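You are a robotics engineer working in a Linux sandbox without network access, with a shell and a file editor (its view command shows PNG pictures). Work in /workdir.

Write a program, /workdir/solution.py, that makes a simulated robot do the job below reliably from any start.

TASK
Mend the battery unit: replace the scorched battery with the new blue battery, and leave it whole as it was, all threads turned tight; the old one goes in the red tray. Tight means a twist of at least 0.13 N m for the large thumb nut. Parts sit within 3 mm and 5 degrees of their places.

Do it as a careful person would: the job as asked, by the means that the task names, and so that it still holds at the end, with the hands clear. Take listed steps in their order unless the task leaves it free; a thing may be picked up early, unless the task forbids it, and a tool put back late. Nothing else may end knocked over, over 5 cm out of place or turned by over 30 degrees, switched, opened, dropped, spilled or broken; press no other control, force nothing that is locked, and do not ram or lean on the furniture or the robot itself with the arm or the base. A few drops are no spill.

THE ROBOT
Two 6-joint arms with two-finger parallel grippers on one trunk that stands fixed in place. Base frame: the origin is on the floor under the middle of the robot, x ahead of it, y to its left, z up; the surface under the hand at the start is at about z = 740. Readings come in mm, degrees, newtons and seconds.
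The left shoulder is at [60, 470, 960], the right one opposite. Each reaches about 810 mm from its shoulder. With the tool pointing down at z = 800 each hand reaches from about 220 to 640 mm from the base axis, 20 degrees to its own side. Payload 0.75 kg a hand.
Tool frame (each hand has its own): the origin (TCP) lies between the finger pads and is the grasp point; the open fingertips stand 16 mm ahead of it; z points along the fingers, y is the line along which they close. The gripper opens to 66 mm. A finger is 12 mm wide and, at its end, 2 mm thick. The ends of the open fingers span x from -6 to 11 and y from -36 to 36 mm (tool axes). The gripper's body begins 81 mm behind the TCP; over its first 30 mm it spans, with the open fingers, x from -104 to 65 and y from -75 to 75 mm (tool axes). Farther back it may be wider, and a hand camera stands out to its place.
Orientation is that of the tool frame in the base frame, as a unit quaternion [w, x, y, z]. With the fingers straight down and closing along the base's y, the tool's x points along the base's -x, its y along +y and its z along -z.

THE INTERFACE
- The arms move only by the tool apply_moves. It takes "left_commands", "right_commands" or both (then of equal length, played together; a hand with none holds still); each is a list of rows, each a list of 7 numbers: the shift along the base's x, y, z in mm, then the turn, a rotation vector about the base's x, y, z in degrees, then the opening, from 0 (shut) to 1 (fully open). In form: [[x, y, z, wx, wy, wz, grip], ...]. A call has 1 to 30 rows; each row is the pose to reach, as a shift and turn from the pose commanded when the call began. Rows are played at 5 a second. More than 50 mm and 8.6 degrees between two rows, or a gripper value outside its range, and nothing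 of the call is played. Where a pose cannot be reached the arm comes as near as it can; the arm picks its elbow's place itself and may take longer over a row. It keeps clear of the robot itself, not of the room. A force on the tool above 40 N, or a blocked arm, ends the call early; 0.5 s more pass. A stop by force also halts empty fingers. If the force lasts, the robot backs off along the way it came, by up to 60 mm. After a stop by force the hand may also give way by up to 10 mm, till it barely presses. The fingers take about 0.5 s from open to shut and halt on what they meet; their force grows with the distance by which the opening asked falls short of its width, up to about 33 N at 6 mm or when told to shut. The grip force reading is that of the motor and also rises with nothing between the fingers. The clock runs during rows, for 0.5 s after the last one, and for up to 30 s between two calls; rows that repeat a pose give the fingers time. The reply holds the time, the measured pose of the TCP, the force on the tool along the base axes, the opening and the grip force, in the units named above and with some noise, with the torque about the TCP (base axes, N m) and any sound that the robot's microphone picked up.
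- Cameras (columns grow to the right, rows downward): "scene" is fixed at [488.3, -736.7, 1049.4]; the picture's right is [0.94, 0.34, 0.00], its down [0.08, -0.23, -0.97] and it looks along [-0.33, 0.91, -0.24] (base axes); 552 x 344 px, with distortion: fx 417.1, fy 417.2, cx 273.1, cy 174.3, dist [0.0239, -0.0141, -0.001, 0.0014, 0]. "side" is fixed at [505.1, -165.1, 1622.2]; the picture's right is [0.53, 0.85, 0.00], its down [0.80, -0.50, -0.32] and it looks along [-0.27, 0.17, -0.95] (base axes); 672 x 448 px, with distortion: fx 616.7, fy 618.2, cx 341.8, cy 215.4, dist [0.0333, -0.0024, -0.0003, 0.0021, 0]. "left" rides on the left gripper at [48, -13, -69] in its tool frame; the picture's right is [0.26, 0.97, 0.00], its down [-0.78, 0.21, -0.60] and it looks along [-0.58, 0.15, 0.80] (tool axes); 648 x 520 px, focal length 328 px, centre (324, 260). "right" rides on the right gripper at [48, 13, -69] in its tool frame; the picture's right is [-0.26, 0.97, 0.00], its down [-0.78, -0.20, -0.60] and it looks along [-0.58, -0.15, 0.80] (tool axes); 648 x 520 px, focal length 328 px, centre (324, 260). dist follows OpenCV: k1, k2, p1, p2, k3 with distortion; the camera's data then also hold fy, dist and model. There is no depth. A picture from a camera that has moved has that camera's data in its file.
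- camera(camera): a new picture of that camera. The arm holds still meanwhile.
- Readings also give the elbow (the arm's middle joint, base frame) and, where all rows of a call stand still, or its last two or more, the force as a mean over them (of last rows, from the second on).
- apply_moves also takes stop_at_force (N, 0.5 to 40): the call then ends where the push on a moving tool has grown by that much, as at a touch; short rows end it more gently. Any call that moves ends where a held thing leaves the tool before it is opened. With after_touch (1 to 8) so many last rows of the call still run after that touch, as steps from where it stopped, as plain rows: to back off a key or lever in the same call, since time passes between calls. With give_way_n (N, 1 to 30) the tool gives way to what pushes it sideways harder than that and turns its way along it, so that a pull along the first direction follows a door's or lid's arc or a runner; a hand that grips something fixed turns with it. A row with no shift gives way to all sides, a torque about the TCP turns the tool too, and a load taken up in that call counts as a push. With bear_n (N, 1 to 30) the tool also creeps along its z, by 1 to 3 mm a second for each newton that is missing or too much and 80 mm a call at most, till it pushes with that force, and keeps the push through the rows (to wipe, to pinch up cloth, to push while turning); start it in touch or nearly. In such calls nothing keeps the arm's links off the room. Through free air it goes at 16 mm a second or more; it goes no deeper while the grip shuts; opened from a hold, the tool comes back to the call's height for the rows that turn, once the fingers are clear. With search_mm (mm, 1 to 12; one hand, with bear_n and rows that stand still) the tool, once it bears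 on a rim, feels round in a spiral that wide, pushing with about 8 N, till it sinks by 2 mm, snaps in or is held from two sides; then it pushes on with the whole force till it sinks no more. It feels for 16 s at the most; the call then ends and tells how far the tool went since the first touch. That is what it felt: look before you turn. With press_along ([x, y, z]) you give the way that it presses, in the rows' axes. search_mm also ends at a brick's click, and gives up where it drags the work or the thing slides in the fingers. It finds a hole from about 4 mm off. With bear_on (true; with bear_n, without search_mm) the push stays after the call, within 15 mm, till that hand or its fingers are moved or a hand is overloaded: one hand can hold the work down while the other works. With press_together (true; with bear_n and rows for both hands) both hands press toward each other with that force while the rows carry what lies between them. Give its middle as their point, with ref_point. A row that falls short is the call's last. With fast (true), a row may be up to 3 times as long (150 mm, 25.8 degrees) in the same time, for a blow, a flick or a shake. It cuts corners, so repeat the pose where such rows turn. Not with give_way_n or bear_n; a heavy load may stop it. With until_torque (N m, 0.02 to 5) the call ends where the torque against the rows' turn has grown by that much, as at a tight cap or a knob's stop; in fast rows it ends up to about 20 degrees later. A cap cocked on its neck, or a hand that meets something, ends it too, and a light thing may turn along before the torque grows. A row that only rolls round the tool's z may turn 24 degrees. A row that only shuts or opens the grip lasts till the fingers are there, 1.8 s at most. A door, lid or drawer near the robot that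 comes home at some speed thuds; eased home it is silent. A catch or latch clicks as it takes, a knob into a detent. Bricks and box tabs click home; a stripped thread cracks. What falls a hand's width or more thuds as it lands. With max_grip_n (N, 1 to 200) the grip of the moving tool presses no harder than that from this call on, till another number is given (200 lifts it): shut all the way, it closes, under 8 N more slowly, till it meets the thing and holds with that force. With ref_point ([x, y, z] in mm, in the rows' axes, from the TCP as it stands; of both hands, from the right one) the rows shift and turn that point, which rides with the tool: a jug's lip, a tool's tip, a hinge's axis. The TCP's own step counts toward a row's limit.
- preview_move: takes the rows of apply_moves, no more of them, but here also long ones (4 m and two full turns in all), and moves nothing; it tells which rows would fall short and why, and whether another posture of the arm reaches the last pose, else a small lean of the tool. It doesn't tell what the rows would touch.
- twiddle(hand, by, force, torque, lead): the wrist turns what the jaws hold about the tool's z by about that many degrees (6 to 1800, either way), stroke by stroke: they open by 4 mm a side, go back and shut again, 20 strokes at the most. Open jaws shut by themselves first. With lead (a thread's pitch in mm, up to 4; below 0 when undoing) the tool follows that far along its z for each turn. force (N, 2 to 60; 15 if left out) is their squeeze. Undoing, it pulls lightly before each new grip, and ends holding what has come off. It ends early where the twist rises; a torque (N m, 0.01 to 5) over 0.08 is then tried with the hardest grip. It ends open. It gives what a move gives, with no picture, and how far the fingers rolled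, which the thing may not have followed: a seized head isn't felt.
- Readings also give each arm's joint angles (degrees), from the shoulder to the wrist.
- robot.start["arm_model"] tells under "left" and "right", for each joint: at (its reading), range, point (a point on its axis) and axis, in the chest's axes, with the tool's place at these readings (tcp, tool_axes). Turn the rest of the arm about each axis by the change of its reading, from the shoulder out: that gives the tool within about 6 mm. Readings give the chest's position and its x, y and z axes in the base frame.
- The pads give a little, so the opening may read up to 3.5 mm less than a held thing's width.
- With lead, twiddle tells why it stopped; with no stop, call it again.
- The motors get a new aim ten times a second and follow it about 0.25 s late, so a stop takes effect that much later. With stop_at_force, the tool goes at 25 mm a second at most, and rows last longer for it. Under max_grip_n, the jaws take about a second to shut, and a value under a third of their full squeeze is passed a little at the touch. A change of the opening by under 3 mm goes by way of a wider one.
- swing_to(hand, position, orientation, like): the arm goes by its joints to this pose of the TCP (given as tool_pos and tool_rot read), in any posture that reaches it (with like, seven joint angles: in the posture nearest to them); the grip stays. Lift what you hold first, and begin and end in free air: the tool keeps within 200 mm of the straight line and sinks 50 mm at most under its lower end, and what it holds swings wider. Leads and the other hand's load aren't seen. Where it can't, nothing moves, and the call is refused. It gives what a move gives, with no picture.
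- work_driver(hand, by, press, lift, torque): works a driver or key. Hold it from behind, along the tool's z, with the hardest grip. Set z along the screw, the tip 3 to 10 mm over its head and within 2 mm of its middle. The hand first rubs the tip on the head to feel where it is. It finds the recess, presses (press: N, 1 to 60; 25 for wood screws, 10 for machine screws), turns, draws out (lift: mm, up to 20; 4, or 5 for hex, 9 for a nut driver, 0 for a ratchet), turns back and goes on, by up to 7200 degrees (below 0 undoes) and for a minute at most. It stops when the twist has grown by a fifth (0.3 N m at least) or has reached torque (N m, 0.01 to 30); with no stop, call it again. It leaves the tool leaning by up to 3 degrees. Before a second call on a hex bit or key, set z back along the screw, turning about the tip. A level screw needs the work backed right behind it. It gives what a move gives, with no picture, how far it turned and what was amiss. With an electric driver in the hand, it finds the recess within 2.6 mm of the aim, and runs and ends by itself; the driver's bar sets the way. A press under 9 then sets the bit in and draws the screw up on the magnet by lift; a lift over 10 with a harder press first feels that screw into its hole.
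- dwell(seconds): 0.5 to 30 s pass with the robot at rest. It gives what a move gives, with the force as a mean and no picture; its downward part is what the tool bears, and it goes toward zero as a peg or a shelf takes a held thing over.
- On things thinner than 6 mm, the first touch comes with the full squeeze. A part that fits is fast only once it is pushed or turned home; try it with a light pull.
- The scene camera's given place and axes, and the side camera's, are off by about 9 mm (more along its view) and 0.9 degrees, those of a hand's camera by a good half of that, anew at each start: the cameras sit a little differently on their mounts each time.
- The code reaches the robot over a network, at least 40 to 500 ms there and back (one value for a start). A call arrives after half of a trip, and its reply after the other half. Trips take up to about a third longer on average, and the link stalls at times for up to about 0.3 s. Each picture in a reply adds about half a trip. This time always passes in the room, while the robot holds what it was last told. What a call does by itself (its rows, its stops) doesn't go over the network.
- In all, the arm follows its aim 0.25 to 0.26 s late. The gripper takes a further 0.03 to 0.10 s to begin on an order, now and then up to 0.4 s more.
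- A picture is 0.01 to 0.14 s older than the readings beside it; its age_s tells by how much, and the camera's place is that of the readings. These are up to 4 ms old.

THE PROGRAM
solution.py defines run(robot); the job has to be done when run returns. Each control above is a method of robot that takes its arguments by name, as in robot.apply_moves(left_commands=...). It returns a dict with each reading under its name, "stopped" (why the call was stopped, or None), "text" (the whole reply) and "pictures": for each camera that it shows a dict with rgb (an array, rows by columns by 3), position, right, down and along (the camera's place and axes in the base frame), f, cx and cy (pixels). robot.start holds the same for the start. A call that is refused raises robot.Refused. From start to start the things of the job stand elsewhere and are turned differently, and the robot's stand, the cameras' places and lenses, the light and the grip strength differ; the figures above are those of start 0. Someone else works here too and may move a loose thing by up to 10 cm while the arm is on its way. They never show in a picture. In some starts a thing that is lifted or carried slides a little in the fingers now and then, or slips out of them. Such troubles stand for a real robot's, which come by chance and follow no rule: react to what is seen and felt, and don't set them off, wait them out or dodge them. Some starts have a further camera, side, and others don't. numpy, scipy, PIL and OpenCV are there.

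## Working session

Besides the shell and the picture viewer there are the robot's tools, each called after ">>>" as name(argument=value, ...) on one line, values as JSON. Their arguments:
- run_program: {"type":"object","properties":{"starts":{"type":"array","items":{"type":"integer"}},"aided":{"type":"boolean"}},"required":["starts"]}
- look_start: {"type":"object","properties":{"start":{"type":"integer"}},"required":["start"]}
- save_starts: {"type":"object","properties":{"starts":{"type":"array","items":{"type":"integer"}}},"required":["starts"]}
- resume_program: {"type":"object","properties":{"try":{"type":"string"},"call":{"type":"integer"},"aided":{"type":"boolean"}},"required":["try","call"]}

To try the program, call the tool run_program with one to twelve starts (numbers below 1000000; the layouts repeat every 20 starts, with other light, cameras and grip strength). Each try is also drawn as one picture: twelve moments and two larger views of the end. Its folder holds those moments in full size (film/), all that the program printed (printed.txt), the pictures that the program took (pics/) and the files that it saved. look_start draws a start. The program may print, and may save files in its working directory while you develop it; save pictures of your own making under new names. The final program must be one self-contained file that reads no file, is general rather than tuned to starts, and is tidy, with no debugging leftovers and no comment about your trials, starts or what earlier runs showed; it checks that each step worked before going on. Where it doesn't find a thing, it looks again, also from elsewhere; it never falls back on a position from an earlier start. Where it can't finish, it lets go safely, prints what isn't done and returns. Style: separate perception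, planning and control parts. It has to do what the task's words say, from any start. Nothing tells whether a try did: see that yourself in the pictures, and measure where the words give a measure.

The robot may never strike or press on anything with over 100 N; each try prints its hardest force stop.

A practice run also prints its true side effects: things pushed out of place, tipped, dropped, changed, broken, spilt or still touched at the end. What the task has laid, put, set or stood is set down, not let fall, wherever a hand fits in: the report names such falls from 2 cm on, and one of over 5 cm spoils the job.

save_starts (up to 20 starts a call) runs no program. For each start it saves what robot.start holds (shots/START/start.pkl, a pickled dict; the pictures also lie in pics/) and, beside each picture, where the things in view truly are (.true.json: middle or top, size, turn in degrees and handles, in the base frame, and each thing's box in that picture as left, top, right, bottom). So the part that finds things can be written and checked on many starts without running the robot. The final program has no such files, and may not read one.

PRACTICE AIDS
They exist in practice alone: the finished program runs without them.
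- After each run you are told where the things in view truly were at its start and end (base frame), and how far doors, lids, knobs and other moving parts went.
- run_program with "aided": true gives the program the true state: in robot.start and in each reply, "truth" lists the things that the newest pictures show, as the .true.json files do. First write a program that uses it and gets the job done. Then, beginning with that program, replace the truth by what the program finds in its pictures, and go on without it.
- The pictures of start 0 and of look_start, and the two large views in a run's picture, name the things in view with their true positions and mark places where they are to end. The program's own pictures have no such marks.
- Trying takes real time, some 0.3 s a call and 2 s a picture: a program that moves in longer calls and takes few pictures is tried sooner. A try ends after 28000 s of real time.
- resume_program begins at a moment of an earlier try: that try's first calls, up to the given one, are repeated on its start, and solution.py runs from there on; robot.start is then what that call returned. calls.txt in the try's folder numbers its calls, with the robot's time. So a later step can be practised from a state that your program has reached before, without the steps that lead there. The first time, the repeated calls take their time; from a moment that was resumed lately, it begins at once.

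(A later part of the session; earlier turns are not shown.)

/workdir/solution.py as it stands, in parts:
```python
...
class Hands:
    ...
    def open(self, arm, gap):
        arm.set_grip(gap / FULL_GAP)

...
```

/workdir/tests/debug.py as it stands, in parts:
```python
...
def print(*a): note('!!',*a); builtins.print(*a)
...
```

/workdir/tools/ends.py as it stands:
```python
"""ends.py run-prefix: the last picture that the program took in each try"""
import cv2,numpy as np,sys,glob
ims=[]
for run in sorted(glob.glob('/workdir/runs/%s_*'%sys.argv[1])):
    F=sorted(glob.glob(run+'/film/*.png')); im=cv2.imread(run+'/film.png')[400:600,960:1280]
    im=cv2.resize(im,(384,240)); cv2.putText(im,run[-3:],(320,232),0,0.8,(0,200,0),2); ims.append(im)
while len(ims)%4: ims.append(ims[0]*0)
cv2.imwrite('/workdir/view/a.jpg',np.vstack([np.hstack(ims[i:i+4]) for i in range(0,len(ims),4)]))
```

View /workdir/view/a.jpg

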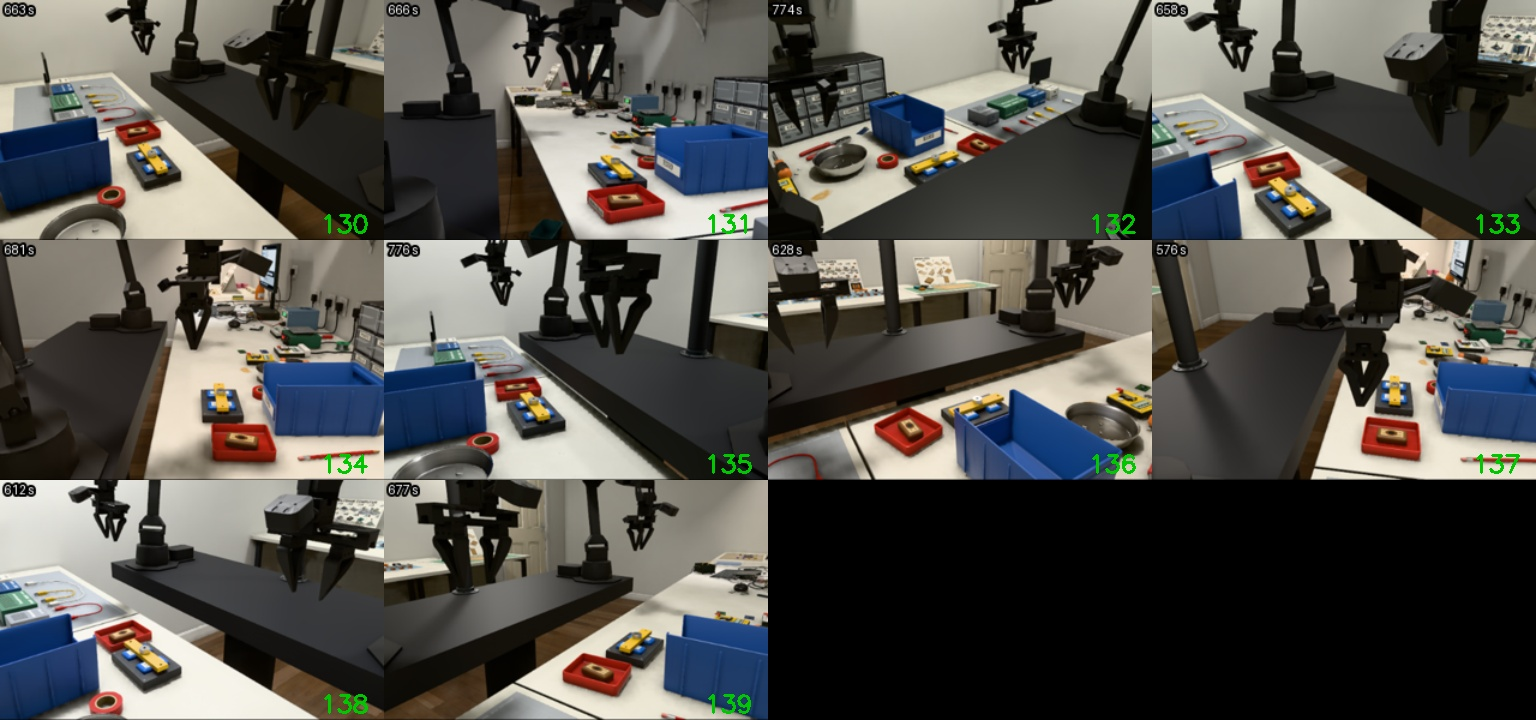

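>>> run_program(starts=[160,161,162,163,164,165,166,167,168,169], aided=false)

```text
start 160: the program ran to its end; ended at 648 s after 382 calls; force stops 0; side effects: none; picture: runs/089_start160/film.png
truly, at the start (base frame, mm): blue battery middle [415.0, 44.0, 763.0], turned -90.0 degrees; blue battery middle [423.0, 148.0, 749.0], turned -24.0 degrees; yellow clamp bar middle [415.0, 10.0, 778.0], turned -90.0 degrees; large thumb nut middle [415.0, 10.0, 789.0], turned -90.0 degrees; scorched battery middle [415.0, -24.0, 763.0], turned -90.0 degrees; red tray top [347.0, -196.0, 744.0], turned -94.0 degrees; battery unit case middle [415.0, 10.0, 765.0], turned -90.0 degrees; red tray middle [347.0, -196.0, 753.0], turned -94.0 degrees; insulating tape middle [545.0, 90.0, 749.0], turned -90.0 degrees; red plug middle [451.0, -360.0, 746.0], turned -90.0 degrees; steel parts dish middle [620.0, 200.0, 761.0], turned -90.0 degrees; red lead middle [365.0, -410.0, 743.0]; tester's TEST key middle [575.0, 357.0, 764.0], slid to -0.0 (shut 0.0, open 2.0); cell tester's contact clip middle [565.0, 383.0, 770.0], turned to -0.0 degrees (shut 0.0, open 100.0); parts bin middle [640.0, -50.0, 802.0], turned -90.0 degrees; pencil middle [635.0, -195.0, 744.0], turned 8.0 degrees
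truly, at the end (base frame, mm): blue battery middle [412.0, 47.0, 763.0], turned -91.0 degrees; blue battery middle [411.0, -20.0, 763.0], turned 89.0 degrees; yellow clamp bar middle [412.0, 13.0, 778.0], turned -91.0 degrees; large thumb nut middle [411.0, 13.0, 789.0], turned -64.0 degrees; scorched battery middle [348.0, -196.0, 753.0], turned -94.0 degrees; red tray top [347.0, -196.0, 744.0], turned -94.0 degrees; red lead middle [365.0, -410.0, 743.0]; red tray middle [347.0, -196.0, 753.0], turned -94.0 degrees; red plug middle [451.0, -360.0, 746.0], turned -90.0 degrees; red plug middle [451.0, -460.0, 746.0], turned -90.0 degrees; white plug middle [450.0, -512.0, 746.0], turned -90.0 degrees; cell tester's contact clip middle [565.0, 383.0, 770.0], turned to -0.0 degrees (shut 0.0, open 100.0); tester's TEST key middle [575.0, 357.0, 764.0], slid to -0.0 (shut 0.0, open 2.0); yellow plug middle [452.0, -564.0, 746.0], turned -90.0 degrees; cell tester middle [595.0, 380.0, 754.0], turned -96.0 degrees; small circuit board middle [550.0, 520.0, 744.0], turned -83.0 degrees
truly, parts that move: tester's TEST key slides from 0 (shut) to 2 (open) mm: -0 at the start, -0 to -0 on the way, -0 at the end; cell tester's contact clip turns from 0 (shut) to 100 (open) degrees: -0 at the start, -0 to -0 on the way, -0 at the end
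The thumb nut is tight at about 0.36 N m.
The battery unit is mended.

start 161: the program ran to its end; ended at 799 s after 402 calls; force stops 0; side effects: none; picture: runs/089_start161/film.png
truly, at the start (base frame, mm): blue battery middle [415.0, 44.0, 763.0], turned -90.0 degrees; blue battery middle [421.0, 207.0, 749.0], turned -166.0 degrees; yellow clamp bar middle [415.0, 10.0, 778.0], turned -90.0 degrees; large thumb nut middle [415.0, 10.0, 789.0], turned -90.0 degrees; scorched battery middle [415.0, -24.0, 763.0], turned -90.0 degrees; red tray top [360.0, -160.0, 744.0], turned -110.0 degrees; red tray middle [360.0, -160.0, 753.0], turned -110.0 degrees; battery unit case middle [415.0, 10.0, 765.0], turned -90.0 degrees; red plug middle [451.0, -360.0, 746.0], turned -90.0 degrees; parts bin middle [640.0, -50.0, 802.0], turned -90.0 degrees; pencil middle [635.0, -195.0, 744.0], turned 8.0 degrees; red lead middle [365.0, -410.0, 743.0]; insulating tape middle [545.0, 90.0, 749.0], turned -90.0 degrees; used adapter board middle [695.0, -35.0, 748.0], turned -104.0 degrees; red plug middle [451.0, -460.0, 746.0], turned -90.0 degrees; tester's TEST key middle [575.0, 357.0, 764.0], slid to -0.0 (shut 0.0, open 2.0)
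truly, at the end (base frame, mm): blue battery middle [410.0, 47.0, 763.0], turned -89.0 degrees; blue battery middle [411.0, -21.0, 763.0], turned -89.0 degrees; yellow clamp bar middle [411.0, 12.0, 778.0], turned -89.0 degrees; large thumb nut middle [411.0, 13.0, 789.0], turned 170.0 degrees; scorched battery middle [361.0, -160.0, 753.0], turned -111.0 degrees; red tray top [360.0, -160.0, 744.0], turned -110.0 degrees; red lead middle [365.0, -410.0, 743.0]; red plug middle [451.0, -360.0, 746.0], turned -90.0 degrees; red tray middle [360.0, -160.0, 753.0], turned -110.0 degrees; red plug middle [451.0, -460.0, 746.0], turned -90.0 degrees; white plug middle [450.0, -512.0, 746.0], turned -90.0 degrees; tester's TEST key middle [575.0, 357.0, 764.0], slid to -0.0 (shut 0.0, open 2.0); yellow plug middle [452.0, -564.0, 746.0], turned -90.0 degrees; cell tester middle [595.0, 380.0, 754.0], turned -96.0 degrees; small screw middle [611.0, 221.0, 756.0], turned -24.0 degrees; battery unit case middle [411.0, 13.0, 765.0], turned -89.0 degrees
truly, parts that move: tester's TEST key slides from 0 (shut) to 2 (open) mm: -0 at the start, -0 to -0 on the way, -0 at the end; cell tester's contact clip turns from 0 (shut) to 100 (open) degrees: -0 at the start, -0 to -0 on the way, -0 at the end
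Trying to put on the thumb nut: the thumb nut isn't where it was.
The thumb nut is tight at about 0.33 N m.
The battery unit is mended.

start 162: the program ran to its end; ended at 638 s after 371 calls; force stops 0; side effects: none; picture: runs/089_start162/film.png
truly, at the start (base frame, mm): blue battery middle [415.0, 44.0, 763.0], turned -90.0 degrees; blue battery middle [325.0, 168.0, 749.0], turned 113.0 degrees; yellow clamp bar middle [415.0, 10.0, 778.0], turned -90.0 degrees; large thumb nut middle [415.0, 10.0, 789.0], turned -90.0 degrees; scorched battery middle [415.0, -24.0, 763.0], turned -90.0 degrees; red tray top [398.0, -155.0, 744.0], turned -83.0 degrees; red tray middle [398.0, -155.0, 753.0], turned -83.0 degrees; battery unit case middle [415.0, 10.0, 765.0], turned -90.0 degrees; red plug middle [451.0, -360.0, 746.0], turned -90.0 degrees; red lead middle [365.0, -410.0, 743.0]; pencil middle [635.0, -195.0, 744.0], turned 8.0 degrees; parts bin middle [640.0, -50.0, 802.0], turned -90.0 degrees; red plug middle [451.0, -460.0, 746.0], turned -90.0 degrees; insulating tape middle [545.0, 90.0, 749.0], turned -90.0 degrees; used adapter board middle [695.0, -35.0, 748.0], turned -104.0 degrees; white plug middle [450.0, -512.0, 746.0], turned -90.0 degrees
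truly, at the end (base frame, mm): blue battery middle [413.0, 46.0, 763.0], turned -91.0 degrees; blue battery middle [412.0, -21.0, 763.0], turned -91.0 degrees; yellow clamp bar middle [412.0, 12.0, 778.0], turned -91.0 degrees; large thumb nut middle [412.0, 13.0, 789.0], turned -70.0 degrees; scorched battery middle [399.0, -154.0, 753.0], turned -98.0 degrees; red tray top [398.0, -155.0, 744.0], turned -83.0 degrees; red lead middle [365.0, -410.0, 743.0]; red plug middle [451.0, -360.0, 746.0], turned -90.0 degrees; red plug middle [451.0, -460.0, 746.0], turned -90.0 degrees; red tray middle [398.0, -155.0, 753.0], turned -83.0 degrees; white plug middle [450.0, -512.0, 746.0], turned -90.0 degrees; cell tester's contact clip middle [565.0, 383.0, 770.0], turned to -0.0 degrees (shut 0.0, open 100.0); yellow plug middle [452.0, -564.0, 746.0], turned -90.0 degrees; cell tester middle [595.0, 380.0, 754.0], turned -96.0 degrees; small circuit board middle [550.0, 520.0, 744.0], turned -83.0 degrees; battery unit case middle [412.0, 13.0, 765.0], turned -91.0 degrees
truly, parts that move: cell tester's contact clip turns from 0 (shut) to 100 (open) degrees: -0 at the start, -0 to -0 on the way, -0 at the end; tester's TEST key slides from 0 (shut) to 2 (open) mm: -0 at the start, -0 to -0 on the way, -0 at the end
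The thumb nut is tight at about 0.30 N m.
The battery unit is mended.

start 163: the program ran to its end; ended at 745 s after 409 calls; force stops 0; side effects: none; picture: runs/089_start163/film.png
truly, at the start (base frame, mm): blue battery middle [365.0, -6.0, 763.0], turned -90.0 degrees; blue battery middle [390.0, 198.0, 749.0], turned 107.0 degrees; yellow clamp bar middle [365.0, -40.0, 778.0], turned -90.0 degrees; large thumb nut middle [365.0, -40.0, 789.0], turned -90.0 degrees; scorched battery middle [365.0, -74.0, 763.0], turned -90.0 degrees; red tray top [330.0, -222.0, 744.0], turned -96.0 degrees; red tray middle [330.0, -222.0, 753.0], turned -96.0 degrees; battery unit case middle [365.0, -40.0, 765.0], turned -90.0 degrees; parts bin middle [590.0, -100.0, 802.0], turned -90.0 degrees; insulating tape middle [495.0, 40.0, 749.0], turned -90.0 degrees; red plug middle [401.0, -410.0, 746.0], turned -90.0 degrees; pencil middle [585.0, -245.0, 744.0], turned 8.0 degrees; red lead middle [315.0, -460.0, 743.0]; steel parts dish middle [570.0, 150.0, 761.0], turned -90.0 degrees; tester's TEST key middle [525.0, 307.0, 764.0], slid to -0.0 (shut 0.0, open 2.0); cell tester's contact clip middle [515.0, 333.0, 770.0], turned to -0.0 degrees (shut 0.0, open 100.0)
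truly, at the end (base frame, mm): blue battery middle [362.0, -14.0, 763.0], turned -90.0 degrees; blue battery middle [362.0, -81.0, 763.0], turned 89.0 degrees; yellow clamp bar middle [362.0, -47.0, 778.0], turned -90.0 degrees; large thumb nut middle [361.0, -47.0, 789.0], turned 101.0 degrees; scorched battery middle [332.0, -222.0, 753.0], turned -97.0 degrees; red tray top [330.0, -222.0, 744.0], turned -97.0 degrees; red tray middle [330.0, -222.0, 753.0], turned -97.0 degrees; red plug middle [401.0, -410.0, 746.0], turned -90.0 degrees; red lead middle [315.0, -460.0, 743.0]; cell tester's contact clip middle [515.0, 333.0, 770.0], turned to -0.0 degrees (shut 0.0, open 100.0); red plug middle [401.0, -510.0, 746.0], turned -90.0 degrees; cell tester middle [545.0, 330.0, 754.0], turned -96.0 degrees; small circuit board middle [500.0, 470.0, 744.0], turned -83.0 degrees; white plug middle [400.0, -562.0, 746.0], turned -90.0 degrees; battery unit case middle [361.0, -47.0, 765.0], turned -90.0 degrees; pencil middle [585.0, -245.0, 744.0], turned 8.0 degrees
truly, parts that move: tester's TEST key slides from 0 (shut) to 2 (open) mm: -0 at the start, -0 to -0 on the way, -0 at the end; cell tester's contact clip turns from 0 (shut) to 100 (open) degrees: -0 at the start, -0 to -0 on the way, -0 at the end
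Trying to put on the thumb nut: the thumb nut has slipped out of the fingers.
Trying to put on the thumb nut: the thumb nut has been moved.
The thumb nut is tight at about 0.30 N m.
The battery unit is mended.

start 164: the program ran to its end; ended at 652 s after 347 calls; force stops 0; side effects: none; picture: runs/089_start164/film.png
truly, at the start (base frame, mm): blue battery middle [465.0, -6.0, 763.0], turned -90.0 degrees; blue battery middle [481.0, 212.0, 749.0], turned -57.0 degrees; yellow clamp bar middle [465.0, -40.0, 778.0], turned -90.0 degrees; large thumb nut middle [465.0, -40.0, 789.0], turned -90.0 degrees; scorched battery middle [465.0, -74.0, 763.0], turned -90.0 degrees; red tray top [470.0, -200.0, 744.0], turned -102.0 degrees; red tray middle [470.0, -200.0, 753.0], turned -102.0 degrees; battery unit case middle [465.0, -40.0, 765.0], turned -90.0 degrees; red plug middle [501.0, -410.0, 746.0], turned -90.0 degrees; red lead middle [415.0, -460.0, 743.0]; insulating tape middle [595.0, 40.0, 749.0], turned -90.0 degrees; red plug middle [501.0, -510.0, 746.0], turned -90.0 degrees; pencil middle [685.0, -245.0, 744.0], turned 8.0 degrees; parts bin middle [690.0, -100.0, 802.0], turned -90.0 degrees; tester's TEST key middle [625.0, 307.0, 764.0], slid to -0.0 (shut 0.0, open 2.0); cell tester's contact clip middle [615.0, 333.0, 770.0], turned to -0.0 degrees (shut 0.0, open 100.0)
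truly, at the end (base frame, mm): blue battery middle [459.0, -9.0, 763.0], turned -89.0 degrees; blue battery middle [460.0, -76.0, 763.0], turned -89.0 degrees; yellow clamp bar middle [459.0, -43.0, 778.0], turned -89.0 degrees; large thumb nut middle [459.0, -43.0, 789.0], turned 166.0 degrees; scorched battery middle [472.0, -199.0, 753.0], turned -103.0 degrees; red tray top [470.0, -200.0, 744.0], turned -102.0 degrees; red lead middle [415.0, -460.0, 743.0]; red plug middle [501.0, -410.0, 746.0], turned -90.0 degrees; red tray middle [470.0, -200.0, 753.0], turned -102.0 degrees; red plug middle [501.0, -510.0, 746.0], turned -90.0 degrees; cell tester's contact clip middle [615.0, 333.0, 770.0], turned to -0.0 degrees (shut 0.0, open 100.0); white plug middle [500.0, -562.0, 746.0], turned -90.0 degrees; tester's TEST key middle [625.0, 307.0, 764.0], slid to -0.0 (shut 0.0, open 2.0); battery unit case middle [459.0, -43.0, 765.0], turned -89.0 degrees; small circuit board middle [600.0, 470.0, 744.0], turned -83.0 degrees; cell tester middle [645.0, 330.0, 754.0], turned -96.0 degrees
truly, parts that move: tester's TEST key slides from 0 (shut) to 2 (open) mm: -0 at the start, -0 to -0 on the way, -0 at the end; cell tester's contact clip turns from 0 (shut) to 100 (open) degrees: -0 at the start, -0 to -0 on the way, -0 at the end
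The thumb nut is tight at about 0.30 N m.
The battery unit is mended.

start 165: the program ran to its end; ended at 626 s after 372 calls; force stops 0; side effects: none; picture: runs/089_start165/film.png
truly, at the start (base frame, mm): blue battery middle [315.0, 44.0, 763.0], turned -90.0 degrees; blue battery middle [306.0, 151.0, 749.0], turned 166.0 degrees; yellow clamp bar middle [315.0, 10.0, 778.0], turned -90.0 degrees; large thumb nut middle [315.0, 10.0, 789.0], turned -90.0 degrees; scorched battery middle [315.0, -24.0, 763.0], turned -90.0 degrees; red tray top [301.0, -187.0, 744.0], turned -92.0 degrees; red tray middle [301.0, -187.0, 753.0], turned -92.0 degrees; battery unit case middle [315.0, 10.0, 765.0], turned -90.0 degrees; insulating tape middle [445.0, 90.0, 749.0], turned -90.0 degrees; red plug middle [351.0, -360.0, 746.0], turned -90.0 degrees; parts bin middle [540.0, -50.0, 802.0], turned -90.0 degrees; pencil middle [535.0, -195.0, 744.0], turned 8.0 degrees; red lead middle [265.0, -410.0, 743.0]; steel parts dish middle [520.0, 200.0, 761.0], turned -90.0 degrees; red plug middle [351.0, -460.0, 746.0], turned -90.0 degrees; used adapter board middle [595.0, -35.0, 748.0], turned -104.0 degrees
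truly, at the end (base frame, mm): blue battery middle [313.0, 45.0, 763.0], turned -90.0 degrees; blue battery middle [314.0, -23.0, 763.0], turned 90.0 degrees; yellow clamp bar middle [313.0, 11.0, 778.0], turned -90.0 degrees; large thumb nut middle [314.0, 11.0, 789.0], turned 166.0 degrees; scorched battery middle [302.0, -186.0, 753.0], turned -92.0 degrees; red tray top [301.0, -187.0, 744.0], turned -92.0 degrees; red plug middle [351.0, -360.0, 746.0], turned -90.0 degrees; red lead middle [265.0, -410.0, 743.0]; cell tester's contact clip middle [465.0, 383.0, 770.0], turned to -0.0 degrees (shut 0.0, open 100.0); red plug middle [351.0, -460.0, 746.0], turned -90.0 degrees; red tray middle [301.0, -187.0, 753.0], turned -92.0 degrees; white plug middle [350.0, -512.0, 746.0], turned -90.0 degrees; cell tester middle [495.0, 380.0, 754.0], turned -96.0 degrees; small screw middle [511.0, 221.0, 756.0], turned -24.0 degrees; yellow plug middle [352.0, -564.0, 746.0], turned -90.0 degrees; rechargeable cell middle [488.0, 475.0, 742.0], turned -66.0 degrees
truly, parts that move: cell tester's contact clip turns from 0 (shut) to 100 (open) degrees: -0 at the start, -0 to -0 on the way, -0 at the end; tester's TEST key slides from 0 (shut) to 2 (open) mm: -0 at the start, -0 to -0 on the way, -0 at the end
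The thumb nut is tight at about 0.32 N m.
The battery unit is mended.

start 166: the program ran to its end; ended at 623 s after 362 calls; force stops 0; side effects: none; picture: runs/089_start166/film.png
truly, at the start (base frame, mm): blue battery middle [365.0, -56.0, 763.0], turned -90.0 degrees; blue battery middle [443.0, 124.0, 749.0], turned -147.0 degrees; yellow clamp bar middle [365.0, -90.0, 778.0], turned -90.0 degrees; large thumb nut middle [365.0, -90.0, 789.0], turned -90.0 degrees; scorched battery middle [365.0, -124.0, 763.0], turned -90.0 degrees; red tray top [284.0, -294.0, 744.0], turned -88.0 degrees; battery unit case middle [365.0, -90.0, 765.0], turned -90.0 degrees; insulating tape middle [495.0, -10.0, 749.0], turned -90.0 degrees; red tray middle [284.0, -294.0, 753.0], turned -88.0 degrees; steel parts dish middle [570.0, 100.0, 761.0], turned -90.0 degrees; tester's TEST key middle [525.0, 257.0, 764.0], slid to -0.0 (shut 0.0, open 2.0); cell tester's contact clip middle [515.0, 283.0, 770.0], turned to -0.0 degrees (shut 0.0, open 100.0); parts bin middle [590.0, -150.0, 802.0], turned -90.0 degrees; cell tester middle [545.0, 280.0, 754.0], turned -96.0 degrees; pencil middle [585.0, -295.0, 744.0], turned 8.0 degrees; red plug middle [401.0, -460.0, 746.0], turned -90.0 degrees
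truly, at the end (base frame, mm): blue battery middle [364.0, -56.0, 763.0], turned -90.0 degrees; blue battery middle [363.0, -125.0, 763.0], turned -90.0 degrees; yellow clamp bar middle [363.0, -91.0, 778.0], turned -90.0 degrees; large thumb nut middle [363.0, -90.0, 789.0], turned 5.0 degrees; scorched battery middle [284.0, -293.0, 753.0], turned -87.0 degrees; red tray top [284.0, -293.0, 744.0], turned -88.0 degrees; red tray middle [284.0, -293.0, 753.0], turned -88.0 degrees; red plug middle [401.0, -460.0, 746.0], turned -90.0 degrees; red lead middle [315.0, -510.0, 743.0]; cell tester's contact clip middle [515.0, 283.0, 770.0], turned to -0.0 degrees (shut 0.0, open 100.0); tester's TEST key middle [525.0, 257.0, 764.0], slid to -0.0 (shut 0.0, open 2.0); small circuit board middle [500.0, 420.0, 744.0], turned -83.0 degrees; battery unit case middle [363.0, -90.0, 765.0], turned -90.0 degrees; cell tester middle [545.0, 280.0, 754.0], turned -96.0 degrees; rechargeable cell middle [538.0, 375.0, 742.0], turned -66.0 degrees; red plug middle [401.0, -560.0, 746.0], turned -90.0 degrees
truly, parts that move: tester's TEST key slides from 0 (shut) to 2 (open) mm: -0 at the start, -0 to -0 on the way, -0 at the end; cell tester's contact clip turns from 0 (shut) to 100 (open) degrees: -0 at the start, -0 to -0 on the way, -0 at the end; cell charger's contact clip turns from 0 (shut) to 100 (open) degrees: -0 at the start, -0 to -0 on the way, -0 at the end
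The thumb nut is tight at about 0.36 N m.
The battery unit is mended.

start 167: the program ran to its end; ended at 602 s after 336 calls; force stops 0; side effects: none; picture: runs/089_start167/film.png
truly, at the start (base frame, mm): blue battery middle [365.0, -56.0, 763.0], turned -90.0 degrees; blue battery middle [395.0, 75.0, 749.0], turned -10.0 degrees; yellow clamp bar middle [365.0, -90.0, 778.0], turned -90.0 degrees; large thumb nut middle [365.0, -90.0, 789.0], turned -90.0 degrees; scorched battery middle [365.0, -124.0, 763.0], turned -90.0 degrees; red tray top [304.0, -258.0, 744.0], turned -115.0 degrees; battery unit case middle [365.0, -90.0, 765.0], turned -90.0 degrees; insulating tape middle [495.0, -10.0, 749.0], turned -90.0 degrees; red tray middle [304.0, -258.0, 753.0], turned -115.0 degrees; small screw middle [549.0, 79.0, 756.0], turned 70.0 degrees; steel parts dish middle [570.0, 100.0, 761.0], turned -90.0 degrees; tester's TEST key middle [525.0, 257.0, 764.0], slid to -0.0 (shut 0.0, open 2.0); parts bin middle [590.0, -150.0, 802.0], turned -90.0 degrees; red plug middle [401.0, -460.0, 746.0], turned -90.0 degrees; cell tester's contact clip middle [515.0, 283.0, 770.0], turned to -0.0 degrees (shut 0.0, open 100.0); pencil middle [585.0, -295.0, 744.0], turned 8.0 degrees
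truly, at the end (base frame, mm): blue battery middle [367.0, -56.0, 763.0], turned -90.0 degrees; blue battery middle [366.0, -124.0, 763.0], turned 91.0 degrees; yellow clamp bar middle [367.0, -90.0, 778.0], turned -90.0 degrees; large thumb nut middle [367.0, -90.0, 789.0], turned -177.0 degrees; scorched battery middle [306.0, -258.0, 753.0], turned -116.0 degrees; red tray top [305.0, -258.0, 744.0], turned -115.0 degrees; red tray middle [305.0, -258.0, 753.0], turned -115.0 degrees; red plug middle [401.0, -460.0, 746.0], turned -90.0 degrees; red lead middle [315.0, -510.0, 743.0]; cell tester's contact clip middle [515.0, 283.0, 770.0], turned to -0.0 degrees (shut 0.0, open 100.0); tester's TEST key middle [525.0, 257.0, 764.0], slid to -0.0 (shut 0.0, open 2.0); small circuit board middle [500.0, 420.0, 744.0], turned -83.0 degrees; red plug middle [401.0, -560.0, 746.0], turned -90.0 degrees; cell tester middle [545.0, 280.0, 754.0], turned -96.0 degrees; rechargeable cell middle [538.0, 375.0, 742.0], turned -66.0 degrees; battery unit case middle [367.0, -90.0, 765.0], turned -90.0 degrees
truly, parts that move: tester's TEST key slides from 0 (shut) to 2 (open) mm: -0 at the start, -0 to -0 on the way, -0 at the end; cell tester's contact clip turns from 0 (shut) to 100 (open) degrees: -0 at the start, -0 to -0 on the way, -0 at the end; cell charger's contact clip turns from 0 (shut) to 100 (open) degrees: -0 at the start, -0 to -0 on the way, -0 at the end
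The thumb nut is tight at about 0.29 N m.
The battery unit is mended.

start 168: the program ran to its end; ended at 688 s after 376 calls; force stops 0; side effects: none; picture: runs/089_start168/film.png
truly, at the start (base frame, mm): blue battery middle [365.0, -6.0, 763.0], turned -90.0 degrees; blue battery middle [335.0, 160.0, 749.0], turned -28.0 degrees; yellow clamp bar middle [365.0, -40.0, 778.0], turned -90.0 degrees; large thumb nut middle [365.0, -40.0, 789.0], turned -90.0 degrees; scorched battery middle [365.0, -74.0, 763.0], turned -90.0 degrees; red tray top [331.0, -219.0, 744.0], turned -76.0 degrees; insulating tape middle [495.0, 40.0, 749.0], turned -90.0 degrees; small screw middle [549.0, 129.0, 756.0], turned 70.0 degrees; small screw middle [561.0, 171.0, 756.0], turned -24.0 degrees; steel parts dish middle [570.0, 150.0, 761.0], turned -90.0 degrees; battery unit case middle [365.0, -40.0, 765.0], turned -90.0 degrees; red tray middle [331.0, -219.0, 753.0], turned -76.0 degrees; small screw middle [581.0, 140.0, 756.0], turned 23.0 degrees; cell tester middle [545.0, 330.0, 754.0], turned -96.0 degrees; parts bin middle [590.0, -100.0, 802.0], turned -90.0 degrees; pencil middle [585.0, -245.0, 744.0], turned 8.0 degrees
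truly, at the end (base frame, mm): blue battery middle [365.0, -6.0, 763.0], turned -90.0 degrees; blue battery middle [364.0, -74.0, 763.0], turned 90.0 degrees; yellow clamp bar middle [364.0, -40.0, 778.0], turned -90.0 degrees; large thumb nut middle [364.0, -40.0, 789.0], turned 126.0 degrees; scorched battery middle [334.0, -216.0, 753.0], turned -91.0 degrees; red tray top [332.0, -218.0, 744.0], turned -76.0 degrees; red tray middle [332.0, -218.0, 753.0], turned -76.0 degrees; red plug middle [401.0, -410.0, 746.0], turned -90.0 degrees; red lead middle [315.0, -460.0, 743.0]; red plug middle [401.0, -510.0, 746.0], turned -90.0 degrees; cell tester middle [545.0, 330.0, 754.0], turned -96.0 degrees; small circuit board middle [500.0, 470.0, 744.0], turned -83.0 degrees; white plug middle [400.0, -562.0, 746.0], turned -90.0 degrees; rechargeable cell middle [538.0, 425.0, 742.0], turned -66.0 degrees; rechargeable cell middle [579.0, 398.0, 742.0], turned -116.0 degrees; battery unit case middle [364.0, -40.0, 765.0], turned -90.0 degrees
truly, parts that move: tester's TEST key slides from 0 (shut) to 2 (open) mm: -0 at the start, -0 to -0 on the way, -0 at the end; cell tester's contact clip turns from 0 (shut) to 100 (open) degrees: -0 at the start, -0 to -0 on the way, -0 at the end
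Trying to lay the scorched battery in the tray: the scorched battery has slipped out of the fingers.
The thumb nut is tight at about 0.32 N m.
The battery unit is mended.

start 169: the program ran to its end; ended at 705 s after 364 calls; force stops 0; side effects: none; picture: runs/089_start169/film.png
truly, at the start (base frame, mm): blue battery middle [465.0, -6.0, 763.0], turned -90.0 degrees; blue battery middle [366.0, 151.0, 749.0], turned -40.0 degrees; yellow clamp bar middle [465.0, -40.0, 778.0], turned -90.0 degrees; large thumb nut middle [465.0, -40.0, 789.0], turned -90.0 degrees; scorched battery middle [465.0, -74.0, 763.0], turned -90.0 degrees; red tray top [472.0, -204.0, 744.0], turned -85.0 degrees; red tray middle [472.0, -204.0, 753.0], turned -85.0 degrees; battery unit case middle [465.0, -40.0, 765.0], turned -90.0 degrees; red plug middle [501.0, -410.0, 746.0], turned -90.0 degrees; red lead middle [415.0, -460.0, 743.0]; parts bin middle [690.0, -100.0, 802.0], turned -90.0 degrees; pencil middle [685.0, -245.0, 744.0], turned 8.0 degrees; insulating tape middle [595.0, 40.0, 749.0], turned -90.0 degrees; red plug middle [501.0, -510.0, 746.0], turned -90.0 degrees
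truly, at the end (base frame, mm): blue battery middle [466.0, -6.0, 763.0], turned -90.0 degrees; blue battery middle [466.0, -74.0, 763.0], turned -90.0 degrees; yellow clamp bar middle [466.0, -39.0, 778.0], turned -90.0 degrees; large thumb nut middle [465.0, -40.0, 789.0], turned 131.0 degrees; scorched battery middle [472.0, -204.0, 753.0], turned -101.0 degrees; red tray top [472.0, -204.0, 744.0], turned -85.0 degrees; red lead middle [415.0, -460.0, 743.0]; red tray middle [472.0, -204.0, 753.0], turned -85.0 degrees; red plug middle [501.0, -410.0, 746.0], turned -90.0 degrees; red plug middle [501.0, -510.0, 746.0], turned -90.0 degrees; cell tester's contact clip middle [615.0, 333.0, 770.0], turned to -0.0 degrees (shut 0.0, open 100.0); tester's TEST key middle [625.0, 307.0, 764.0], slid to -0.0 (shut 0.0, open 2.0); battery unit case middle [465.0, -40.0, 765.0], turned -90.0 degrees; small circuit board middle [600.0, 470.0, 744.0], turned -83.0 degrees; cell tester middle [645.0, 330.0, 754.0], turned -96.0 degrees; rechargeable cell middle [638.0, 425.0, 742.0], turned -66.0 degrees
truly, parts that move: cell tester's contact clip turns from 0 (shut) to 100 (open) degrees: -0 at the start, -0 to -0 on the way, -0 at the end; tester's TEST key slides from 0 (shut) to 2 (open) mm: -0 at the start, -0 to -0 on the way, -0 at the end
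The thumb nut is tight at about 0.26 N m.
The battery unit is mended.
```

```bash
cd /workdir && python3 tools/ends.py 089; cmp solution.py /tmp/final_088.py && echo unchanged; sed -n 1,24p solution.py; echo ...; grep -nE "truth|pickle|[^._]open\(|imread|imwrite|dbg|note\(|snapshot|TODO|trial run|start [0-9]" solution.py; grep -n "print(" solution.py; python3 -m pyflakes solution.py 2>&1 | head -5
```

```text
unchanged
"""Mend the battery unit: take off the thumb nut and the clamp bar, swap the scorched battery
for the new one, then put the bar back and turn the nut tight.

Lengths are in mm and angles in degrees; a pose is a 4 x 4 matrix.  The arms are soft and their
readings are some degrees off, so every grasp and every fit is aimed with the hand's own camera.
"""
from collections import Counter, namedtuple
from functools import cached_property

import cv2
import numpy as np
from scipy.spatial import ConvexHull
from scipy.spatial.transform import Rotation


# ======================================================================================
# Geometry
# ======================================================================================

def turn(vector):
    """Rotation matrix of a rotation vector."""
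    return cv2.Rodrigues(np.radians(np.array(vector, float)))[0]


...
1936:    def open(self, arm, gap):
2572:        print(f"The thumb nut is tight at about {self.turner.tighten():.2f} N m.")
2606:                print(f"Trying to {name}: {trouble}.")
2623:                print(f"Trying to draw the hands back: {trouble}.")
2625:        print("Not done: " + "; ".join(left) + "." if left else "The battery unit is mended.")
python3.13: No module named pyflakes
```

View /workdir/view/a.jpg

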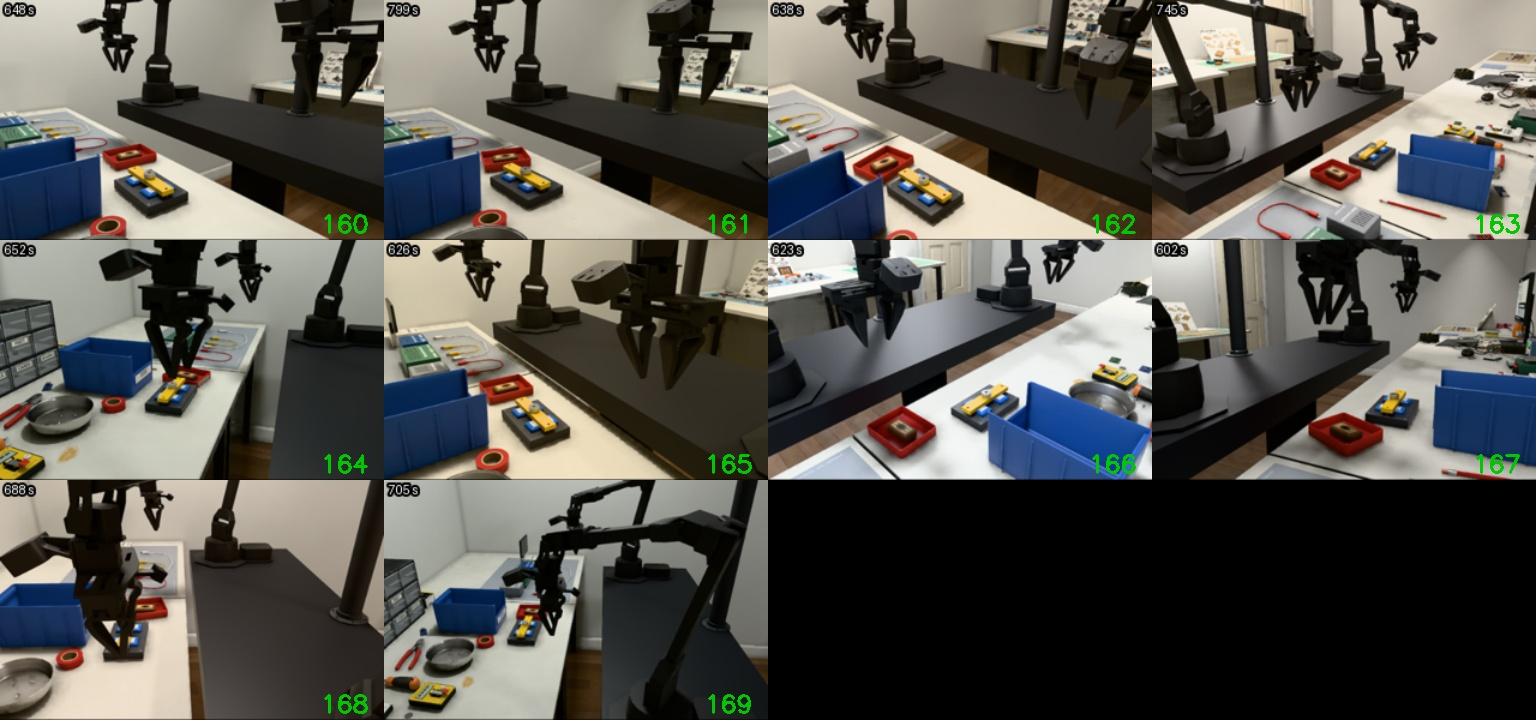

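```bash
cd /workdir && cmp solution.py /tmp/final_088.py && echo "identical to tested build" && wc -l solution.py && python3 -c "import ast;t=ast.parse(open('solution.py').read());print('run defined:',any(isinstance(n,ast.FunctionDef) and n.name=='run' for n in t.body))" && (grep -nE "\btruth\b|[^_.a-zA-Z]open\(|imwrite|pickle|np\.load" solution.py || echo "no truth use, no file access")
```

```text
identical to tested build
2631 solution.py
run defined: True
1936:    def open(self, arm, gap):
```

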